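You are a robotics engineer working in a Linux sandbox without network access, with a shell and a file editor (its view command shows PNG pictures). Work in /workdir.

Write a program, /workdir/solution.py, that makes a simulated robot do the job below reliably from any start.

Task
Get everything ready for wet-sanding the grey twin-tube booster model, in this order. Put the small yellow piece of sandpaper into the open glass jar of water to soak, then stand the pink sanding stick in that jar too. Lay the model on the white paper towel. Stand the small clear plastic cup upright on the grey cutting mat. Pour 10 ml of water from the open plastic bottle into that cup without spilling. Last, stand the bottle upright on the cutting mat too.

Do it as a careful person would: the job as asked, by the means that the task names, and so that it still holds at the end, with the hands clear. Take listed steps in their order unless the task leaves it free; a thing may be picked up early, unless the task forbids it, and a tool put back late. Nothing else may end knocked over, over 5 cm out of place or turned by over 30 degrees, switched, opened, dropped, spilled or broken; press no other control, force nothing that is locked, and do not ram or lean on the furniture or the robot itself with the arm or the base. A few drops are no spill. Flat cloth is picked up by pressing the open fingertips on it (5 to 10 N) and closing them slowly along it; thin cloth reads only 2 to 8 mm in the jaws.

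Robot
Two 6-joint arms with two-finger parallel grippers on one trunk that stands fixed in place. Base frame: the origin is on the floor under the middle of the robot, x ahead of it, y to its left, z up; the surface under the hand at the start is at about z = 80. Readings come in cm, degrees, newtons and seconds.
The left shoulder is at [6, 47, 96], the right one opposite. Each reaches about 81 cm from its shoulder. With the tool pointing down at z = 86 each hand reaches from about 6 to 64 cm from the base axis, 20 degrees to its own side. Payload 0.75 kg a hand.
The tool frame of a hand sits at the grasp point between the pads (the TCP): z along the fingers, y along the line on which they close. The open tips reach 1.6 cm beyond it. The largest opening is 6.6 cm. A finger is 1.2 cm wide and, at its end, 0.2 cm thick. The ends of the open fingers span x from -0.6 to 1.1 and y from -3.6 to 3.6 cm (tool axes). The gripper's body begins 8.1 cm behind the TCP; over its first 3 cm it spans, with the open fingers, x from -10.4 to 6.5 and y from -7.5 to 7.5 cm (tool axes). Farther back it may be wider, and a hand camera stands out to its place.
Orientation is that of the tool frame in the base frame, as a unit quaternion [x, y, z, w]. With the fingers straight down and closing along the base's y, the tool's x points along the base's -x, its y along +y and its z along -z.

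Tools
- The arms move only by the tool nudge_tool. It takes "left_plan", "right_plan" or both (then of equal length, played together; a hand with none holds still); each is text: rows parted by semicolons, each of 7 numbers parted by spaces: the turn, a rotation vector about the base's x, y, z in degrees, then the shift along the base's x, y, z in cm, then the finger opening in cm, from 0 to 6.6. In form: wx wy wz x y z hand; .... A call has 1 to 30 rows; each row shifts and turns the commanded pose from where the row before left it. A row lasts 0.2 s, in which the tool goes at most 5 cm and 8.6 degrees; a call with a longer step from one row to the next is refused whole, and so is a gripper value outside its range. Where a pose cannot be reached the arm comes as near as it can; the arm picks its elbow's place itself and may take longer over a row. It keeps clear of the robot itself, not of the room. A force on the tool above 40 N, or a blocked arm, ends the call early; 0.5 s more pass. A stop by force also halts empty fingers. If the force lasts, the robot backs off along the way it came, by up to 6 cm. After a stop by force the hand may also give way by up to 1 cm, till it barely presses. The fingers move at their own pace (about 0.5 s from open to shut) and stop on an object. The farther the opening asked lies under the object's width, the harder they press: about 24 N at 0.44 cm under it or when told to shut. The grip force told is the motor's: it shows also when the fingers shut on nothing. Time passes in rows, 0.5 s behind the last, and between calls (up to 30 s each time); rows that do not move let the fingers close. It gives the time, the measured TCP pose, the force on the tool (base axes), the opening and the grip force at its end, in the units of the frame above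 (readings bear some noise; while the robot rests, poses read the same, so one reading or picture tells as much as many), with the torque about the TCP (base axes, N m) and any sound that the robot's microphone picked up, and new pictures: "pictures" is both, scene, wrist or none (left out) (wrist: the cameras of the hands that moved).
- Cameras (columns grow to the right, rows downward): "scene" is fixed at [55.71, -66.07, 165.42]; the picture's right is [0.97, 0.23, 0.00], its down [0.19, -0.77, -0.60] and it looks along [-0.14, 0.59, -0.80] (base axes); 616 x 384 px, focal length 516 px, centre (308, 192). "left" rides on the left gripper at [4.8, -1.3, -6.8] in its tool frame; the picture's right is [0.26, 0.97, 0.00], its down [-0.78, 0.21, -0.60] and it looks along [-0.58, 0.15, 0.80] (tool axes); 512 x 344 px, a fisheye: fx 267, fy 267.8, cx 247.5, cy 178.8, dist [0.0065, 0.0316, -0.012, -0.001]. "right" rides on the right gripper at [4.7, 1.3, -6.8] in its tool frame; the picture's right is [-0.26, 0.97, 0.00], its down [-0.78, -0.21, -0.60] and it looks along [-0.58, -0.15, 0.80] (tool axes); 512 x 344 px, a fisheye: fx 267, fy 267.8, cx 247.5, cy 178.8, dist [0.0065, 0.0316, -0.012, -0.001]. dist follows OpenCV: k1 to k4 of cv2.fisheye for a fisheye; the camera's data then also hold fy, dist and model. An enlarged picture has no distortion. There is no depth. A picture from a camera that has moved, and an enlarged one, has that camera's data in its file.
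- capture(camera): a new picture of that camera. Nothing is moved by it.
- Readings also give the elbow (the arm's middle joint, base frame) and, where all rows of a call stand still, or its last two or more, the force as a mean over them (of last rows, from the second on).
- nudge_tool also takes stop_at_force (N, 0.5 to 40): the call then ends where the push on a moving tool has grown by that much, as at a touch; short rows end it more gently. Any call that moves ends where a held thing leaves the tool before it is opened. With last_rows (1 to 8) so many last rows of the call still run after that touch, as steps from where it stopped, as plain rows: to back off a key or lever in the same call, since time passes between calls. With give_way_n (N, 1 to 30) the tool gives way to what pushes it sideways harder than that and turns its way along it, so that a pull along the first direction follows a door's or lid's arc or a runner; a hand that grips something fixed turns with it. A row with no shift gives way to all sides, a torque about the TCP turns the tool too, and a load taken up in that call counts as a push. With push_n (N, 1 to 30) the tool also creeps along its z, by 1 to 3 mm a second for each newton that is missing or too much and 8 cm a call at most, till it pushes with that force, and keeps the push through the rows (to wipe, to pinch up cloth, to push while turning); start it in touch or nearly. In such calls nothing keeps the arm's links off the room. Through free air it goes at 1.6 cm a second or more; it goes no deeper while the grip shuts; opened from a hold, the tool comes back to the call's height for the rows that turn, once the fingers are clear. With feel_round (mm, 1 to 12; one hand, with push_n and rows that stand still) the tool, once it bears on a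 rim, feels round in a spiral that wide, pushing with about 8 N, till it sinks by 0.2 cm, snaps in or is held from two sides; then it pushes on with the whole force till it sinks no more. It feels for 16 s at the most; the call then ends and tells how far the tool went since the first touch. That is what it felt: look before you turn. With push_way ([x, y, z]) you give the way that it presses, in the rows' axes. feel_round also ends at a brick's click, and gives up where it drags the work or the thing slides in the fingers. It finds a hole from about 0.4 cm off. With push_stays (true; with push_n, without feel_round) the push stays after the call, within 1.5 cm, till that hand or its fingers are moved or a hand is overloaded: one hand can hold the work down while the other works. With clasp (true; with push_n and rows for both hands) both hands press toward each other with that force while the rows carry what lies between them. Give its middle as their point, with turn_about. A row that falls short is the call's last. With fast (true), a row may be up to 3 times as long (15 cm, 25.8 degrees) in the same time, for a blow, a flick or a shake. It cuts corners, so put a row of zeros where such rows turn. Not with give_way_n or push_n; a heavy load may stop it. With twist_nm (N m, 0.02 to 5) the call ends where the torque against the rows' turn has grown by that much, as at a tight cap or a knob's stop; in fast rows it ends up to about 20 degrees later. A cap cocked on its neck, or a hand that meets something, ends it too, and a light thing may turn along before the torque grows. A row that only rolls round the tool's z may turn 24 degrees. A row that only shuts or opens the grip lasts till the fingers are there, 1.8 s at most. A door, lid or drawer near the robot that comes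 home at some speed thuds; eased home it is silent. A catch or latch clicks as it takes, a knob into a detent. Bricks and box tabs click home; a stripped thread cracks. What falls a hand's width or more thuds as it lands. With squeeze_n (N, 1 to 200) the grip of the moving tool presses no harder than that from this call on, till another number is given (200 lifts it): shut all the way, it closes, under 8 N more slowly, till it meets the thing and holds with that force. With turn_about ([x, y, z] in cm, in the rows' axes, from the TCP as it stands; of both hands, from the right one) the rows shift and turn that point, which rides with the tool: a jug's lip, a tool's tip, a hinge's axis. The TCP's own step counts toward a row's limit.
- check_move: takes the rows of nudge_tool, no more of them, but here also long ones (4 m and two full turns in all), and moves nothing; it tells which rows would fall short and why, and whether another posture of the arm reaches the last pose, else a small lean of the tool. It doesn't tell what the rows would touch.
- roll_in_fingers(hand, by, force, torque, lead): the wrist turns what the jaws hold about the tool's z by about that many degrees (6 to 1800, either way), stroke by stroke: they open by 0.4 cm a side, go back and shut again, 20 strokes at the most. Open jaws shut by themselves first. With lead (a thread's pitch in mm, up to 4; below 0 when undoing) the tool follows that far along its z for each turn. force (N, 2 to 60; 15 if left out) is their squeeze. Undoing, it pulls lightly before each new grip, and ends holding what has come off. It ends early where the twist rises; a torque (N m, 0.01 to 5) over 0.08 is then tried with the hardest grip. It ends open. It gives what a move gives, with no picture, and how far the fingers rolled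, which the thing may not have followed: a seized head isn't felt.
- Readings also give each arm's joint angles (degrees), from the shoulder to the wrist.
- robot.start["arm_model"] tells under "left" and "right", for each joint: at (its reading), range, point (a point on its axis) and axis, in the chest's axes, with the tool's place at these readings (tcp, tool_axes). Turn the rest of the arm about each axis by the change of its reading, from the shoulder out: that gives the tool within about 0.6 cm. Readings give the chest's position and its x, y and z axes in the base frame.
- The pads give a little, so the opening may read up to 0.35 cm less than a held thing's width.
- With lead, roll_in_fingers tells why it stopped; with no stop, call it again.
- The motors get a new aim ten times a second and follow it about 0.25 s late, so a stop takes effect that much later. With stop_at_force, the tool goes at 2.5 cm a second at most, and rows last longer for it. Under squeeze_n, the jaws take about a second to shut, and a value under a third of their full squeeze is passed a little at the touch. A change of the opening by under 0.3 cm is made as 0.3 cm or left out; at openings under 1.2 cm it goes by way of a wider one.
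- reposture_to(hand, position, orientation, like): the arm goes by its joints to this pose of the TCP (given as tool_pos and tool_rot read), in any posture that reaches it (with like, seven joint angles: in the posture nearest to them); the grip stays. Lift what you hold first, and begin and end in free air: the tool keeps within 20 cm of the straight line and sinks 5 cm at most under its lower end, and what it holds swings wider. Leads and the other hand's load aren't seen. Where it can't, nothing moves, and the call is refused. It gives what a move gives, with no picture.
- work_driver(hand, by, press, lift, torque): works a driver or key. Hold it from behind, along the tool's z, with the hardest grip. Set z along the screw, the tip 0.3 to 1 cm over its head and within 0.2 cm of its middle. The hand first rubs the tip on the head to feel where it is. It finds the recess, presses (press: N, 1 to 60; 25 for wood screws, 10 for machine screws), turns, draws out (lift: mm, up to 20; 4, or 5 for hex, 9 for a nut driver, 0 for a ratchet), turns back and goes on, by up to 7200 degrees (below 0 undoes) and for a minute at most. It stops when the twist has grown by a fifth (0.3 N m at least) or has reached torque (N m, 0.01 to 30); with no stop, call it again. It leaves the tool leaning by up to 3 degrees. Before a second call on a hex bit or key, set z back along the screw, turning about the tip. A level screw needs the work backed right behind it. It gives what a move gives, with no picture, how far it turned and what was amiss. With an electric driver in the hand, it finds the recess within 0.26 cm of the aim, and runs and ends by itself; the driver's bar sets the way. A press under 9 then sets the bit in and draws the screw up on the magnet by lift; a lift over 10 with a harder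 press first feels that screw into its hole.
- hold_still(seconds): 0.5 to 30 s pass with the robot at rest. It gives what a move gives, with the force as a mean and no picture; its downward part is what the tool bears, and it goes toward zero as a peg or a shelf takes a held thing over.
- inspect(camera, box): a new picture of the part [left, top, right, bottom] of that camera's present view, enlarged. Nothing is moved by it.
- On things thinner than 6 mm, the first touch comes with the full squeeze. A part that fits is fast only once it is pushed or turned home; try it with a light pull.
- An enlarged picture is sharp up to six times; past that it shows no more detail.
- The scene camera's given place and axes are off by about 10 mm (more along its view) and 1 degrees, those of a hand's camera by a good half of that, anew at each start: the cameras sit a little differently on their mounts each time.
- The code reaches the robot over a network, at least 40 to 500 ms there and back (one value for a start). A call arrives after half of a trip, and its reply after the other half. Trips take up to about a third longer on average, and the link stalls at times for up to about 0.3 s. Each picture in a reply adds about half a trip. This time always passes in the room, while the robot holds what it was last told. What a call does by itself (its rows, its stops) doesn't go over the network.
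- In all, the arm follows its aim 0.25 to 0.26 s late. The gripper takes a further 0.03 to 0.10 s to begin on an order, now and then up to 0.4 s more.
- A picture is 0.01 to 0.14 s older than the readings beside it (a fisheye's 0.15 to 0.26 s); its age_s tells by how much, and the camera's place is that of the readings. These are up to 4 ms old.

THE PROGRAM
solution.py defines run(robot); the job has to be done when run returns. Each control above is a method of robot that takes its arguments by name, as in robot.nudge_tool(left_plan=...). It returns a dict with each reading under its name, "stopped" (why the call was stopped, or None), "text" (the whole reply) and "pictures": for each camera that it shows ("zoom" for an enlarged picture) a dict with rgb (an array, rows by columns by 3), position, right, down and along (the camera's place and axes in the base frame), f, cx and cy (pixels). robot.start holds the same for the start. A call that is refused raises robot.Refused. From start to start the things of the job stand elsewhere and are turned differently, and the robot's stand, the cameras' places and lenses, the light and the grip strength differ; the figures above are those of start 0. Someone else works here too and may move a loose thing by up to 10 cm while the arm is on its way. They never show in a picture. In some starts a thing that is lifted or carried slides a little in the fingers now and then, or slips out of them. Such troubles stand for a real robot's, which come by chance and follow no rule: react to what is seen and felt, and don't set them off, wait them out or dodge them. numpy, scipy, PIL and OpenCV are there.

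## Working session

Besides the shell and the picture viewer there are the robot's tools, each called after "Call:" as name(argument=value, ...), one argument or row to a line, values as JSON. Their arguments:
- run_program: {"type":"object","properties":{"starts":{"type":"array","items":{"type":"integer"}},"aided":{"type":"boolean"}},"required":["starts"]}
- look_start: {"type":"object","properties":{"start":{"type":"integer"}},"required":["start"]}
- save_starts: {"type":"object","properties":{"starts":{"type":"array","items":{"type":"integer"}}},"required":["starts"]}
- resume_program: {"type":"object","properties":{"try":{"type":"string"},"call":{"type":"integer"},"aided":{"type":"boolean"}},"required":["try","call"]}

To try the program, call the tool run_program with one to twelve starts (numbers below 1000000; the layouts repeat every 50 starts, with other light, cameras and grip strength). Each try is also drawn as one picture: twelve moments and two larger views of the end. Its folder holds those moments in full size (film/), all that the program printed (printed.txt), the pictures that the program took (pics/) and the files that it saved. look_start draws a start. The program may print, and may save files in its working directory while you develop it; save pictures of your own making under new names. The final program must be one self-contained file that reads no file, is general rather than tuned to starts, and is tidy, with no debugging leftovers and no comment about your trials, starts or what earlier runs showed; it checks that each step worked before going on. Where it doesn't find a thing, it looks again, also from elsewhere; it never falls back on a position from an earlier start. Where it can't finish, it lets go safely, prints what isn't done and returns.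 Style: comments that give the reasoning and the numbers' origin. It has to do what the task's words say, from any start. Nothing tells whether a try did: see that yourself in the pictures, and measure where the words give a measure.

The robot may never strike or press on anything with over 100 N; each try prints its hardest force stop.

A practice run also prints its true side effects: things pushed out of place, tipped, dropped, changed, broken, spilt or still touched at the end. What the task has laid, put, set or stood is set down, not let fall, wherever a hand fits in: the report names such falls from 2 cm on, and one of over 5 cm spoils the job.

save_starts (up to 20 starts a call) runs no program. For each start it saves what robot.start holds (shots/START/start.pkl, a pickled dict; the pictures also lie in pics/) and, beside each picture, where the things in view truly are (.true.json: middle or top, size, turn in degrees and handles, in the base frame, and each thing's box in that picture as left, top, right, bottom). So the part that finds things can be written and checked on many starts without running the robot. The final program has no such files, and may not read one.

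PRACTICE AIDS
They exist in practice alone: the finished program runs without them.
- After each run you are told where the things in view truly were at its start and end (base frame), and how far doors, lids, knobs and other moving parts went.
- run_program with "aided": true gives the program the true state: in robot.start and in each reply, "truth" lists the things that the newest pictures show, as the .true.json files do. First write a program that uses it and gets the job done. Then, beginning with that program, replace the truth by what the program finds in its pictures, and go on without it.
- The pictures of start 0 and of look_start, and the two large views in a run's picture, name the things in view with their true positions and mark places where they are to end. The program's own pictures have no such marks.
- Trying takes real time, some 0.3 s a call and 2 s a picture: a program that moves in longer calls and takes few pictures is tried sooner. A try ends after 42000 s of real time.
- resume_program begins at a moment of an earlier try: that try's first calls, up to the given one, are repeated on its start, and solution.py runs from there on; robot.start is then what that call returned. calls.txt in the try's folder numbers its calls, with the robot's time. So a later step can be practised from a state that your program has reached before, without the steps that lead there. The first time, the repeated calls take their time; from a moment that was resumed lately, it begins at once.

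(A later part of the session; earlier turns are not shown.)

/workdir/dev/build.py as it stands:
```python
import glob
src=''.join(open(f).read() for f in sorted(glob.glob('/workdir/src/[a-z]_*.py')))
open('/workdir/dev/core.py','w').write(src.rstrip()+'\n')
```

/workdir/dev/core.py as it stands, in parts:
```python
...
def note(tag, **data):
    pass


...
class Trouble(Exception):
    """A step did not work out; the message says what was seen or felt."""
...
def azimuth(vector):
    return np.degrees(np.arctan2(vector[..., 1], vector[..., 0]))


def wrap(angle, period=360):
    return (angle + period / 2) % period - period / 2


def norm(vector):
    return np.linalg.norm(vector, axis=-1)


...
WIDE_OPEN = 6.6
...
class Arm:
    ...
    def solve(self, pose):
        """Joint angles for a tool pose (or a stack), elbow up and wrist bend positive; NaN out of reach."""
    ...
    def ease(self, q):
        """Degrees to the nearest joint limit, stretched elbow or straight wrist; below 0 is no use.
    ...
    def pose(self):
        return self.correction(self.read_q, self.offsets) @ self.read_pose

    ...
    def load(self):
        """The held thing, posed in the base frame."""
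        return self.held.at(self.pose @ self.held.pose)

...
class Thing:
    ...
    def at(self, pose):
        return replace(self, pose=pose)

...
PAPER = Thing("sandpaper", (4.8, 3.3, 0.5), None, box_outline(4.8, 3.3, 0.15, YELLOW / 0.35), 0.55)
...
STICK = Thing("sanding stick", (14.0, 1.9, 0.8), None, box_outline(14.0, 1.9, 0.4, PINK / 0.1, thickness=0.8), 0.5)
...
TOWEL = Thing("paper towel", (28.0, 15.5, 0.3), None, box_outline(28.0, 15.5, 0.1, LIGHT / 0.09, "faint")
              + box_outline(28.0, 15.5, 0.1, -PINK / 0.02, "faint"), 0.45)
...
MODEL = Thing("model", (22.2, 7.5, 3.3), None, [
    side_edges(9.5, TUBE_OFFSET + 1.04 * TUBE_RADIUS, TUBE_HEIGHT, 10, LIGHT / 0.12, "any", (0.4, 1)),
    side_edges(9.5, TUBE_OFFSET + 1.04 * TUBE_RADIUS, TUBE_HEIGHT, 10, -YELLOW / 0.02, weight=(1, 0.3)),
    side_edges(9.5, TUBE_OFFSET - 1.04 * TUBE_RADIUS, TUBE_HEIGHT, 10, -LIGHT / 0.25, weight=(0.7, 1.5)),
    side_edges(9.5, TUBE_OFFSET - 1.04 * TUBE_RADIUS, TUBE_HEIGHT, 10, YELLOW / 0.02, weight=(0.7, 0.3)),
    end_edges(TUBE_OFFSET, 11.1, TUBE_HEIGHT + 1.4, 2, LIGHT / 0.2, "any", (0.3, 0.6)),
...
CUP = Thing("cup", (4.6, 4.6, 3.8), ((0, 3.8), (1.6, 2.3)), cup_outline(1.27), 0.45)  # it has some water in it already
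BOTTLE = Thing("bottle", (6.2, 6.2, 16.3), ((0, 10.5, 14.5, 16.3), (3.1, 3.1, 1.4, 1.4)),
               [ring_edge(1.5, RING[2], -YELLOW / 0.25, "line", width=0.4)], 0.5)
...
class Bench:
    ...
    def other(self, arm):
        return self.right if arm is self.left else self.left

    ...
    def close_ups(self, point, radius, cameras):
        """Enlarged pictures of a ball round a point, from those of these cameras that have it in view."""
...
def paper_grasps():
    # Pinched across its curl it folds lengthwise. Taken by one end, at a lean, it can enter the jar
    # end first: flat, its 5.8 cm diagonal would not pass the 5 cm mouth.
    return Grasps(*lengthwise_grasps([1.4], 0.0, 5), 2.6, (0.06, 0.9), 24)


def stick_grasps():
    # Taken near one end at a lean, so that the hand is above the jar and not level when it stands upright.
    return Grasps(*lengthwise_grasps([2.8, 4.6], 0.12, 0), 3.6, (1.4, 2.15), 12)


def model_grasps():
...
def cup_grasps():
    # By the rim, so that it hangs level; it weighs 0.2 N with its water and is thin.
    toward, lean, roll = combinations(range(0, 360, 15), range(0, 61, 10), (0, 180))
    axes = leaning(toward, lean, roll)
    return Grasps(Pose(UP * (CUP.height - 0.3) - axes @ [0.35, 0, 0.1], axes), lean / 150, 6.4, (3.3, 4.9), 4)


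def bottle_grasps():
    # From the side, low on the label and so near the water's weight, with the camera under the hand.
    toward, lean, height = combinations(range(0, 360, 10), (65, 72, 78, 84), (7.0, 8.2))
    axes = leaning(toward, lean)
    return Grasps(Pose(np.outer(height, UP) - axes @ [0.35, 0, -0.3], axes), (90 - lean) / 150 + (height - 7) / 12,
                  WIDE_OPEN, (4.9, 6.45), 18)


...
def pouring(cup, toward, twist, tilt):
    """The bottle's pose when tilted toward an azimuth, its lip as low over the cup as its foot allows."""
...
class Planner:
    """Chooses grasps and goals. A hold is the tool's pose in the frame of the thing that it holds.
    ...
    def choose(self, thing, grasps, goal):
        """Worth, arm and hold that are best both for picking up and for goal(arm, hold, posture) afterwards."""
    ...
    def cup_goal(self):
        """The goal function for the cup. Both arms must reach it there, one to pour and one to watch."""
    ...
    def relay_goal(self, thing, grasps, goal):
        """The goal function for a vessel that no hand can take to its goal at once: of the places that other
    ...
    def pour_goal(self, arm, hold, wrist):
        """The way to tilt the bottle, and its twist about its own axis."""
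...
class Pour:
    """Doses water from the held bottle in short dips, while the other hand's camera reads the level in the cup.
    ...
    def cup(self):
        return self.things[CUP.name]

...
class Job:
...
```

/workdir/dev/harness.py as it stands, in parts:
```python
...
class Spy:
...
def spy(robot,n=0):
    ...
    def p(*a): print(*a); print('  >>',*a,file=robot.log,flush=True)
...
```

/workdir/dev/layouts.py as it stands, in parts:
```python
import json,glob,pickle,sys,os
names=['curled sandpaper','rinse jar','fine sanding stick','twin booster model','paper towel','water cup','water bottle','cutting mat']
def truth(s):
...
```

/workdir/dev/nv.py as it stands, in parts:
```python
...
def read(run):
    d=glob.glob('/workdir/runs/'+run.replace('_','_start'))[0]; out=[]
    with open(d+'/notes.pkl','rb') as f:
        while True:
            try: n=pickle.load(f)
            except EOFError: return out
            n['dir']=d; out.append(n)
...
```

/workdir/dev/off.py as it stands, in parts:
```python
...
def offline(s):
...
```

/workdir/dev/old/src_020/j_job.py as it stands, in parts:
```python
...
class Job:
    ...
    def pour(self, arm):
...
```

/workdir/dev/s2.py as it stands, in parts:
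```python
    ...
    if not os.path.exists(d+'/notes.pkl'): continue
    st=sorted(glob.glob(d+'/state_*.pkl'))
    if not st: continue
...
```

```bash
cd /workdir/dev; cat t3.py; cat off.py; ls ../shots | head -60 | tr '\n' ' '; sed -n '321,387p' ../runs/035_start108/log.txt | grep -E "width|held|down" | cut -c1-150
```

```text
from off import *
import time,sys
lean=lambda P:int(np.degrees(np.arccos(-P.R[2,2])).round())
def pick(P,kind,gr,goal,tag=''):
    b=P.bench; t=b.things[kind.name]; t0=time.process_time()
    w0,a,h=P.choose(t,gr,goal)
    if a is None:
        if kind.profile and not tag: return pick(P,kind,gr,P.relay_goal(t,gr,goal),'RELAY ')+pick(P,kind,gr,goal,' ')
        raise Trouble(kind.name)
    g=t.pose@h; q=a.solve(g)
    c=b.comfort(a,[(g[None].backed(k),gr.opening,None,[t.name,BENCH]) for k in (0,3,6,10)])[0]
    G,w=goal(a,h,q); x=''
    if kind is BOTTLE and 'R' not in tag:
        (tw,tt),w2=P.pour_goal(a,h,q); x=f'pour {tw:.0f} {wrap(tt+azimuth(h.R[:,2])):.0f} w{w2:.1f}'
    if kind is not MODEL: P.vacant.append(t.pose.p)
    if kind is PAPER: del b.things[kind.name]
    else: b.things[kind.name]=kind.at(G)
    return f'{tag}{kind.name[-5:]} {a.side[0]}{lean(g):2d} c{c:.1f} w{w:.1f} {(G.p-b.mat.p)[:2].round() if kind in (CUP,BOTTLE) else ""}{x} {time.process_time()-t0:.0f}s| '
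for s in eval(sys.argv[1]):
    b=offline(s); P=Planner(b); b.things[TOWEL.name]=b.towel; o=''
    for k,gr,goal in ((PAPER,paper_grasps(),P.paper_goal),(STICK,stick_grasps(),P.stick_goal),(MODEL,model_grasps(),P.model_goal),(CUP,cup_grasps(),None),(BOTTLE,bottle_grasps(),P.pour_and_stand)):
        try: o+=pick(P,k,gr,goal or P.cup_goal())
        except (Trouble,KeyError) as e: o+='!!'+str(e)+' | '
    print(s,o,flush=True)
"""offline bench from the saved truth (no robot)"""
from aid import *
import json
class Fake:
    """perfect tracking of the commanded pose"""
    class Refused(Exception): pass
    def __init__(s,st):
        s.start=st; s.arms={k:Arm(s,k) for k in ('left','right')}; s.cmd={k:a.tool(a.read_q) for k,a in s.arms.items()}; s.w=dict(left=6.6,right=6.6); s.t=0; s.trace=[]
    def reply(s):
        r=dict(time=s.t,stopped=None,pictures={})
        for k,a in s.arms.items():
            j=np.zeros(7); j[JOINTS]=a.solve(s.cmd[k])*a.signs; assert np.isfinite(j).all(),'aim out of reach'
            r.update({k+'_joint angles':j,k+'_tool_pos':s.cmd[k].p,k+'_tool_rot':Rotation.from_matrix(s.cmd[k].R).as_quat(),k+'_gripper_width':s.w[k],k+'_force':[0,0,0]})
        return r
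    def nudge_tool(s,**kw):
        for k in s.arms:
            for row in (kw[k+'_plan'].split(';') if k+'_plan' in kw else []):
                v=np.array(row.split(),float); P=s.cmd[k]; s.cmd[k]=Pose(P.p+v[3:6],turn(v[:3])@P.R); s.w[k]=v[6]; s.t+=.2; s.trace.append((k,s.cmd[k]))
        s.t+=.7; return s.reply()
    def reposture_to(s,hand,position,orientation,like):
        s.cmd[hand]=Pose(np.array(position),Rotation.from_quat(orientation).as_matrix()); s.t+=2; return s.reply()
    def hold_still(s,seconds): s.t+=seconds; return s.reply()
_st=None
def truth(s):
    T={}
    for c in ['left','right','scene']:
        for t in json.load(open(f'/workdir/shots/{s}/pics/000_{c}.true.json'))['things']:
            if 'centre' in t: T[t['name']]=t
    return T
def offline(s):
    global _st
    if _st is None:
        with open('/workdir/runs/009_start3/log.pkl','rb') as f: _st=pickle.load(f)[3]
    r=Fake(_st); T=truth(s)
    b=Bench.__new__(Bench); b.robot=r; b.left,b.right=b.arms=Arm(r,'left'),Arm(r,'right')
    c=np.array(T['twin booster model']['centre'])+[6.9,-4.6,0]; b.mat=flat_pose(c[0],c[1],80.2)
    I=flat_pose(0,0,0); b.things={k.name:true_thing(I,T[n]) for n,k in NAMES.items() if n in T and k is not TOWEL}
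    b.towel=TOWEL.at(flat_pose(c[0]-26.2,c[1]-22.1,80,93.5))
    for a in b.arms: a.leads=lambda q:np.zeros((2,6)); a.reposture(b.parked(a))
    return b
0 1 10 11 12 13 14 15 16 17 18 19 2 20 21 22 23 24 25 26 27 28 29 3 30 31 32 33 34 4 5 6 7 8 9     # width name=cup width=4.08 side=left
    # width name=cup width=4.08 side=left
    # held name=cup thing=[34.97 -0.04 84.08] tool=[34.86 -0.31 87.58]
    # width name=cup width=4.08 side=left
    # held name=cup thing=[53.3   3.64 84.06] tool=[53.11  3.42 87.55]
    # down name=cup miss=[ 0.18 -0.12 -0.12]
```

```bash
cd /workdir/dev; (python3 t3.py "range(0,18)" > t3a.txt & python3 t3.py "range(18,35)" > t3b.txt; wait); cat t3a.txt t3b.txt | awk -F'|' '{print substr($1,1,3) $4 "|" $5 "|" $6}'
```

```text
0 p cup l40 c1.0 w0.7 [-12.  18.] 2s| ottle l72 c1.0 w0.6 [-4. 18.]pour 240 45 w0.6 4s| 
1 p cup r10 c1.0 w0.2 [-13.  10.] 1s| ottle r72 c1.0 w0.1 [-13.  18.]pour 320 45 w0.1 5s| 
2 p cup r20 c1.0 w-0.5 [-12.   8.] 1s| RELAY ottle l72 c1.0 w0.0 [-33.  18.] 1s|  ottle r84 c0.2 w0.2 [-5.  3.]pour 30 45 w0.2 16s
3 p cup l40 c0.9 w0.8 [-12.  18.] 2s| ottle l72 c1.0 w0.6 [-4. 18.]pour 240 45 w0.6 6s| 
4 p cup r30 c1.0 w0.7 [-12.  13.] 4s| ottle l72 c1.0 w0.0 [-5. 18.]pour 240 60 w0.0 2s| 
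5 p cup l30 c1.0 w0.6 [-12.  18.] 2s| ottle l78 c1.0 w0.1 [-12.  10.]pour 30 -45 w0.1 4s| 
6 p cup l40 c1.0 w0.2 [-13.  18.] 0s| ottle l84 c0.8 w0.3 [-5. 18.]pour 350 -60 w0.3 4s| 
7 p cup r40 c1.0 w1.0 [-12.  13.] 1s| ottle r72 c1.0 w0.5 [-8.  7.]pour 80 -60 w0.5 3s| 
8 p cup r10 c1.0 w-0.7 [-13.   7.] 0s| ottle l72 c1.0 w0.1 [-10.  18.]pour 230 60 w0.1 4s| 
9 p cup l30 c1.0 w0.6 [-13.  18.] 3s| ottle l78 c1.0 w0.1 [-12.  10.]pour 30 -45 w0.1 4s| 
10  cup l30 c1.0 w0.6 [-13.  18.] 1s| ottle l72 c1.0 w0.6 [-5. 18.]pour 240 45 w0.6 5s| 
11  cup r40 c1.0 w1.0 [-12.  13.] 3s| ottle l78 c0.7 w0.1 [-8. 19.]pour 250 75 w0.1 4s| 
12  cup r10 c1.0 w-0.8 [-13.   7.] 0s| ottle l72 c1.0 w0.1 [-12.  16.]pour 230 60 w0.1 5s| 
13  cup l50 c1.0 w0.0 [-13.  16.] 0s| ottle r78 c0.2 w0.1 [-10.  10.]pour 330 45 w0.1 1s| 
14  cup r50 c0.6 w0.5 [-12.  18.] 1s| ottle l84 c0.5 w-0.0 [-4. 18.]pour 230 45 w-0.0 5s| 
15  cup r30 c1.0 w0.9 [-12.   7.] 3s| ottle r65 c0.7 w0.7 [-5.  2.]pour 120 -45 w0.7 6s| 
16  cup l50 c0.5 w0.5 [-12.  18.] 0s| ottle l72 c1.0 w0.6 [-4. 18.]pour 240 45 w0.6 3s| 
17  cup l30 c0.4 w0.6 [-12.  18.] 0s| ottle l72 c1.0 w0.6 [-4. 18.]pour 240 45 w0.6 4s| 
18  cup l40 c1.0 w0.8 [-12.  18.] 2s| ottle l72 c1.0 w0.6 [-4. 18.]pour 240 45 w0.6 4s| 
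19  cup r10 c1.0 w-0.5 [-13.   7.] 0s| ottle r65 c0.7 w0.7 [-7.  2.]pour 120 -45 w0.7 6s| 
20  cup l40 c1.0 w0.8 [-12.  18.] 2s| ottle l72 c0.9 w0.6 [-4. 18.]pour 240 45 w0.6 8s| 
21  cup l40 c1.0 w0.8 [-12.  18.] 1s| ottle l72 c1.0 w0.6 [-4. 18.]pour 240 45 w0.6 4s| 
22  cup r30 c1.0 w0.5 [-13.  13.] 1s| ottle r72 c1.0 w0.1 [-10.   7.]pour 330 45 w0.1 2s| 
23  cup l50 c1.0 w0.4 [-12.  16.] 1s| ottle r72 c1.0 w0.6 [-12.   8.]pour 120 -45 w0.6 6s| 
24  cup r30 c1.0 w0.8 [-12.   8.] 1s| ottle r72 c0.9 w0.1 [-12.  16.]pour 320 45 w0.1 5s| 
25  cup l30 c1.0 w1.0 [-12.  18.] 3s| ottle l72 c1.0 w0.6 [-13.   8.]pour 240 45 w0.6 6s| 
26  cup r30 c1.0 w0.5 [-13.  13.] 0s| ottle r72 c0.9 w0.1 [-10.   2.]pour 120 -45 w0.1 2s| 
27  cup r30 c1.0 w0.5 [-12.   7.] 2s| ottle r65 c0.4 w-0.1 [-5.  2.]pour 120 -45 w-0.1 15s| 
28  cup r10 c1.0 w0.1 [-13.  10.] 1s| ottle l78 c1.0 w0.1 [-12.  18.]pour 230 60 w0.1 5s| 
29  cup r30 c1.0 w0.5 [-13.  13.] 1s| ottle l78 c1.0 w-0.1 [-10.  19.]pour 30 -60 w-0.1 1s| 
30  cup r40 c0.5 w0.2 [-12.  13.] 1s| ottle r65 c0.5 w0.1 [-8.  5.]pour 330 60 w0.1 8s| 
31  cup r30 c0.3 w0.5 [-13.  13.] 0s| ottle l84 c1.0 w-0.0 [-10.  19.]pour 260 75 w-0.0 1s| 
32  cup l20 c1.0 w0.0 [-13.  19.] 0s| ottle l72 c1.0 w0.7 [-5. 18.]pour 240 45 w0.7 5s| 
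33  cup l40 c1.0 w0.8 [-12.  18.] 3s| ottle l72 c0.9 w0.6 [-4. 18.]pour 240 45 w0.6 7s| 
34  cup r30 c0.0 w0.5 [-13.  13.] 0s| ottle r72 c1.0 w0.6 [-12.   5.]pour 110 -45 w0.6 3s| 
```

```bash
cd /workdir/dev; cat > t6.py <<'EOF'
from off import *
import time,sys
lean=lambda P:int(np.degrees(np.arccos(-P.R[2,2])).round())
def pick(P,kind,gr,goal,tag=''):
    b=P.bench; t=b.things[kind.name]; t0=time.process_time()
    w0,a,h=P.choose(t,gr,goal)
    if a is None:
        if kind.profile and not tag: return pick(P,kind,gr,P.relay_goal(t,gr,goal),'RELAY ')+pick(P,kind,gr,goal,' ')
        raise Trouble(kind.name)
    g=t.pose@h; q=a.solve(g)
    G,w=goal(a,h,q); x=''
    if kind is BOTTLE and 'R' not in tag:
        (tw,tt),w2=P.pour_goal(a,h,q); qs=a.solve(pouring(b.things[CUP.name],tw,tt,np.arange(0,97,4.))@h)
        room=b.room(a,qs,WIDE_OPEN,None,[BOTTLE.name])
        away=abs(wrap(tw-azimuth(b.other(a).shoulder-b.things[CUP.name].pose.p)))
        x=f'pour {tw:.0f} {wrap(tt+azimuth(h.R[:,2])):.0f} away {away:.0f} w{w2:.1f} elbow {(qs[:,2]-a.crook).min():.0f} wrist {qs[:,4].min():.0f} ease {a.ease(qs).min():.1f} room {room.min():.1f} h{h.p[2]:.0f}'
    if kind is not MODEL: P.vacant.append(t.pose.p)
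    if kind is PAPER: del b.things[kind.name]
    else: b.things[kind.name]=kind.at(G)
    return f'{tag}{kind.name[-5:]} {a.side[0]}{lean(g):2d} w{w:.1f} {(G.p-b.mat.p)[:2].round() if kind in (CUP,) else ""}{x} {time.process_time()-t0:.0f}s| ' if kind in (CUP,BOTTLE) else ''
for s in eval(sys.argv[1]):
    b=offline(s); P=Planner(b); b.things[TOWEL.name]=b.towel; o=''
    for k,gr,goal in ((PAPER,paper_grasps(),P.paper_goal),(STICK,stick_grasps(),P.stick_goal),(MODEL,model_grasps(),P.model_goal),(CUP,cup_grasps(),None),(BOTTLE,bottle_grasps(),P.pour_and_stand)):
        try: o+=pick(P,k,gr,goal or P.cup_goal())
        except (Trouble,KeyError) as e: o+='!!'+str(e)+' | '
    print(s,b.mat.p[:2].round(),o,flush=True)
EOF
cat > t6.sh <<'EOF'
(python3 t6.py "range(0,18)" > t3a.txt & python3 t6.py "range(18,35)" > t3b.txt; wait); cat t3a.txt t3b.txt
EOF
sh t6.sh
```

```text
0 [ 67. -15.] cup l40 w0.7 [-12.  18.] 2s| ottle l72 w0.6 pour 240 45 away 15 w0.6 elbow 57 wrist 25 ease 9.0 room 2.0 h7 4s| 
1 [ 67. -20.] cup r10 w0.2 [-13.  10.] 1s| ottle r72 w0.1 pour 320 45 away 170 w0.1 elbow 77 wrist 16 ease 4.8 room 2.0 h7 6s| 
2 [ 67. -15.] cup r20 w-0.5 [-12.   8.] 1s| RELAY ottle l72 w0.0  1s|  ottle r84 w0.2 pour 30 45 away 103 w0.2 elbow 37 wrist 48 ease 5.1 room 1.1 h7 16s| 
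3 [ 67. -15.] cup l40 w0.8 [-12.  18.] 2s| ottle l72 w0.6 pour 240 45 away 15 w0.6 elbow 57 wrist 25 ease 9.0 room 2.0 h7 6s| 
4 [ 67. -20.] cup r30 w0.7 [-12.  13.] 3s| ottle l72 w0.0 pour 240 60 away 21 w0.0 elbow 36 wrist 13 ease 1.7 room 0.3 h8 2s| 
5 [ 67. -15.] cup l30 w0.6 [-12.  18.] 2s| ottle l78 w0.1 pour 30 -45 away 165 w0.1 elbow 60 wrist 18 ease 7.4 room 2.0 h7 3s| 
6 [ 67. -20.] cup l40 w0.2 [-13.  18.] 0s| ottle l84 w0.3 pour 350 -60 away 127 w0.3 elbow 47 wrist 36 ease 5.5 room 2.0 h9 4s| 
7 [ 67. -20.] cup r40 w1.0 [-12.  13.] 1s| ottle r72 w0.5 pour 80 -60 away 53 w0.5 elbow 57 wrist 28 ease 7.5 room 1.9 h8 3s| 
8 [ 67. -15.] cup r10 w-0.7 [-13.   7.] 0s| ottle l72 w0.1 pour 230 60 away 11 w0.1 elbow 39 wrist 18 ease 3.1 room 0.3 h8 4s| 
9 [ 67. -15.] cup l30 w0.6 [-13.  18.] 3s| ottle l78 w0.1 pour 30 -45 away 164 w0.1 elbow 64 wrist 17 ease 6.2 room 1.9 h7 4s| 
10 [ 67. -15.] cup l30 w0.6 [-13.  18.] 1s| ottle l72 w0.6 pour 240 45 away 14 w0.6 elbow 61 wrist 23 ease 10.3 room 2.0 h7 5s| 
11 [ 67. -20.] cup r40 w1.0 [-12.  13.] 3s| ottle l78 w0.1 pour 250 75 away 31 w0.1 elbow 50 wrist 21 ease 3.8 room 0.2 h7 4s| 
12 [ 67. -15.] cup r10 w-0.8 [-13.   7.] 0s| ottle l72 w0.1 pour 230 60 away 11 w0.1 elbow 40 wrist 17 ease 3.4 room 0.5 h7 5s| 
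13 [ 72. -20.] cup l50 w0.0 [-13.  16.] 0s| ottle r78 w0.1 pour 330 45 away 166 w0.1 elbow 52 wrist 20 ease 8.7 room 1.0 h7 1s| 
14 [ 67. -15.] cup r50 w0.5 [-12.  18.] 1s| ottle l84 w-0.0 pour 230 45 away 5 w-0.0 elbow 43 wrist 21 ease 2.8 room 0.5 h7 5s| 
15 [ 67. -15.] cup r30 w0.9 [-12.   7.] 2s| ottle r65 w0.7 pour 120 -45 away 12 w0.7 elbow 64 wrist 25 ease 11.3 room 1.9 h7 6s| 
16 [ 67. -15.] cup l50 w0.5 [-12.  18.] 0s| ottle l72 w0.6 pour 240 45 away 15 w0.6 elbow 57 wrist 25 ease 9.0 room 2.0 h7 3s| 
17 [ 67. -15.] cup l30 w0.6 [-12.  18.] 0s| ottle l72 w0.6 pour 240 45 away 15 w0.6 elbow 57 wrist 25 ease 9.0 room 2.0 h7 4s| 
18 [ 67. -15.] cup l40 w0.8 [-12.  18.] 2s| ottle l72 w0.6 pour 240 45 away 15 w0.6 elbow 57 wrist 25 ease 9.0 room 2.0 h7 4s| 
19 [ 67. -15.] cup r10 w-0.5 [-13.   7.] 0s| ottle r65 w0.7 pour 120 -45 away 11 w0.7 elbow 69 wrist 23 ease 12.0 room 1.9 h7 6s| 
20 [ 67. -15.] cup l40 w0.8 [-12.  18.] 2s| ottle l72 w0.6 pour 240 45 away 15 w0.6 elbow 57 wrist 25 ease 9.0 room 2.0 h7 8s| 
21 [ 67. -15.] cup l40 w0.8 [-12.  18.] 1s| ottle l72 w0.6 pour 240 45 away 15 w0.6 elbow 57 wrist 25 ease 9.0 room 2.0 h7 5s| 
22 [ 72. -20.] cup r30 w0.5 [-13.  13.] 1s| ottle r72 w0.1 pour 330 45 away 164 w0.1 elbow 55 wrist 18 ease 7.2 room 2.0 h7 2s| 
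23 [ 67. -20.] cup l50 w0.4 [-12.  16.] 1s| ottle r72 w0.6 pour 120 -45 away 14 w0.6 elbow 59 wrist 24 ease 9.3 room 2.0 h7 5s| 
24 [ 67. -15.] cup r30 w0.8 [-12.   8.] 1s| ottle r72 w0.1 pour 320 45 away 173 w0.1 elbow 66 wrist 21 ease 9.6 room 1.0 h7 4s| 
25 [ 67. -10.] cup l30 w1.0 [-12.  18.] 3s| ottle l72 w0.6 pour 240 45 away 12 w0.6 elbow 66 wrist 20 ease 8.6 room 2.0 h7 6s| 
26 [ 72. -20.] cup r30 w0.5 [-13.  13.] 0s| ottle r72 w0.1 pour 120 -45 away 14 w0.1 elbow 52 wrist 25 ease 7.0 room 0.8 h7 2s| 
27 [ 67. -15.] cup r30 w0.5 [-12.   7.] 2s| ottle r65 w-0.1 pour 120 -45 away 12 w-0.1 elbow 64 wrist 26 ease 11.5 room 0.5 h8 14s| 
28 [ 67. -20.] cup r10 w0.1 [-13.  10.] 0s| ottle l78 w0.1 pour 230 60 away 12 w0.1 elbow 36 wrist 15 ease 2.7 room 0.9 h7 4s| 
29 [ 72. -20.] cup r30 w0.5 [-13.  13.] 1s| ottle l78 w-0.1 pour 30 -60 away 173 w-0.1 elbow 30 wrist 15 ease 1.3 room 1.8 h7 1s| 
30 [ 67. -10.] cup r40 w0.2 [-12.  13.] 1s| ottle r65 w0.1 pour 330 60 away 168 w0.1 elbow 47 wrist 16 ease 4.6 room 0.6 h7 8s| 
31 [ 72. -20.] cup r30 w0.5 [-13.  13.] 0s| ottle l84 w-0.0 pour 260 75 away 43 w-0.0 elbow 37 wrist 30 ease 0.8 room 0.3 h9 1s| 
32 [ 67. -15.] cup l20 w0.0 [-13.  19.] 0s| ottle l72 w0.7 pour 240 45 away 13 w0.7 elbow 65 wrist 21 ease 9.9 room 2.0 h7 5s| 
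33 [ 67. -15.] cup l40 w0.8 [-12.  18.] 3s| ottle l72 w0.6 pour 240 45 away 15 w0.6 elbow 57 wrist 25 ease 9.0 room 2.0 h7 6s| 
34 [ 72. -20.] cup r30 w0.5 [-13.  13.] 0s| ottle r72 w0.6 pour 110 -45 away 24 w0.6 elbow 55 wrist 24 ease 9.1 room 1.7 h8 3s| 
```

```bash
cd /workdir/dev; python3 - <<'EOF'
from nv import *
out={}
for d in sorted(glob.glob('../runs/03[25]_start*')):
    run=d.split('/')[-1].replace('_start','_')
    try: ns=read(run)
    except Exception: continue
    dips=[n for n in ns if n['tag']=='dip']; w=[n for n in dips if n['gain']>0.7]
    if not w: continue
    st=pickle.load(open(sorted(glob.glob(d+'/state_*.pkl'))[0],'rb'))
    print(run, w[0]['peak'].round(1), st.things['bottle'].pose.p[:2].round(1), ns[0]['truth'].get('water bottle',{}).get('centre'))
    c=ns[0]['truth'].get('water bottle',{}).get('centre')
    if run.startswith('035'): out[run]=(float(w[0]['peak'].round(1)),st.things['bottle'].pose.p[:2].round(1).tolist(),st.things['jar'].pose.p[:2].round(1).tolist())
print(out); pickle.dump(out,open('onsets.pkl','wb'))
EOF
```

```text
032_70 86.6 [29.9 19. ] [30.3, 18.9, 88.1]
032_71 86.6 [38.5 14.7] [38.2, 14.8, 88.1]
032_73 88.6 [26.8 10.6] [27.2, 10.4, 88.1]
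032_74 87.6 [40.4  9.9] [40.4, 9.9, 88.1]
032_75 86.6 [43.6 26.5] [43.5, 26.5, 88.1]
032_76 92.6 [45.4  6.9] [45.2, 6.5, 88.1]
032_78 89.6 [33.8 11.5] [34.1, 11.3, 88.1]
032_80 88.9 [45.6 13. ] [45.4, 12.8, 88.1]
032_81 94.6 [45.4 16.1] [45.8, 16.2, 88.1]
032_84 88.6 [39.4  4.4] [39.8, 4.4, 88.1]
035_101 90.6 [34.8 11.4] [34.8, 11.2, 88.1]
035_102 87.6 [45.3 12.8] [45.5, 12.6, 88.1]
035_104 86.6 [44.1 12.2] [43.8, 12.4, 88.1]
035_105 88.6 [46.8 20. ] [46.5, 19.4, 88.1]
035_108 86.6 [44.2 13.5] [45.1, 12.8, 88.1]
035_113 83.4 [47.8 15.6] [48.0, 15.2, 88.1]
035_117 90.6 [41.1 20. ] [41.7, 19.8, 88.1]
035_119 89.6 [43.6 -0.2] [43.4, -0.1, 88.1]
035_127 89.6 [38.6  3.4] [38.5, 3.2, 88.1]
035_129 86.6 [41.4 18.8] [41.9, 18.5, 88.1]
035_132 86.6 [27.8 13.2] [27.5, 13.1, 88.1]
035_133 88.6 [39.3 23.7] [38.6, 24.1, 88.1]
{'035_101': (90.6, [34.8, 11.4], [44.7, -23.6]), '035_102': (87.6, [45.3, 12.8], [44.1, -2.9]), '035_104': (86.6, [44.1, 12.2], [45.3, -13.7]), '035_105': (88.6, [46.8, 20.0], [43.9, -17.1]), '035_108': (86.6, [44.2, 13.5], [44.2, -12.6]), '035_113': (83.4, [47.8, 15.6], [40.0, -10.1]), '035_117': (90.6, [41.1, 20.0], [36.9, 3.1]), '035_119': (89.6, [43.6, -0.2], [34.0, -2.8]), '035_127': (89.6, [38.6, 3.4], [45.7, -5.5]), '035_129': (86.6, [41.4, 18.8], [45.6, -23.2]), '035_132': (86.6, [27.8, 13.2], [42.9, -9.5]), '035_133': (88.6, [39.3, 23.7], [28.6, -6.4])}
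```

```bash
cd /workdir/dev; cat >> harness.py <<'EOF'
def splash(dose=14):
    """experiment: starts near the known onset and takes a wide picture after each dip"""
    core.DOSE=dose
    known=pickle.load(open('/workdir/dev/onsets.pkl','rb'))
    work=Job.work
    def begin(job,left):
        b,j=job.things['bottle'].pose.p[:2],job.things['jar'].pose.p[:2]
        k=min(known.values(),key=lambda v:norm(b-v[1])+norm(j-v[2])); job.pour.peak=k[0]-2.0+6
        work(job,left)
    Job.work=begin
    measure=Pour.measure
    def m(s,view):
        try: return measure(s,view)
        finally:
            v=s.bench.close_ups(s.cup.pose.p,13,[s.watcher]); core.note('wide',views=v,thing=s.cup,bottle=s.arm.load,toward=s.toward,tool=s.arm.pose)
    Pour.measure=m
    dip=Pour.dip
    def d(s,tilt):
        if not hasattr(s,'first'):
            s.first=1; v=s.bench.close_ups(s.cup.pose.p,13,[s.watcher]); core.note('wide',views=v,thing=s.cup,bottle=s.arm.load,toward=s.toward,tool=s.arm.pose)
        dip(s,tilt)
    Pour.dip=d
EOF
cat > ../solution.py <<'EOF'
import sys; sys.path.insert(0,'/workdir/dev')
import core, harness
def run(robot):
    harness.splash(14)
    core.run(harness.spy(robot))
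EOF
python3 build.py
```

```text
(no output)
```

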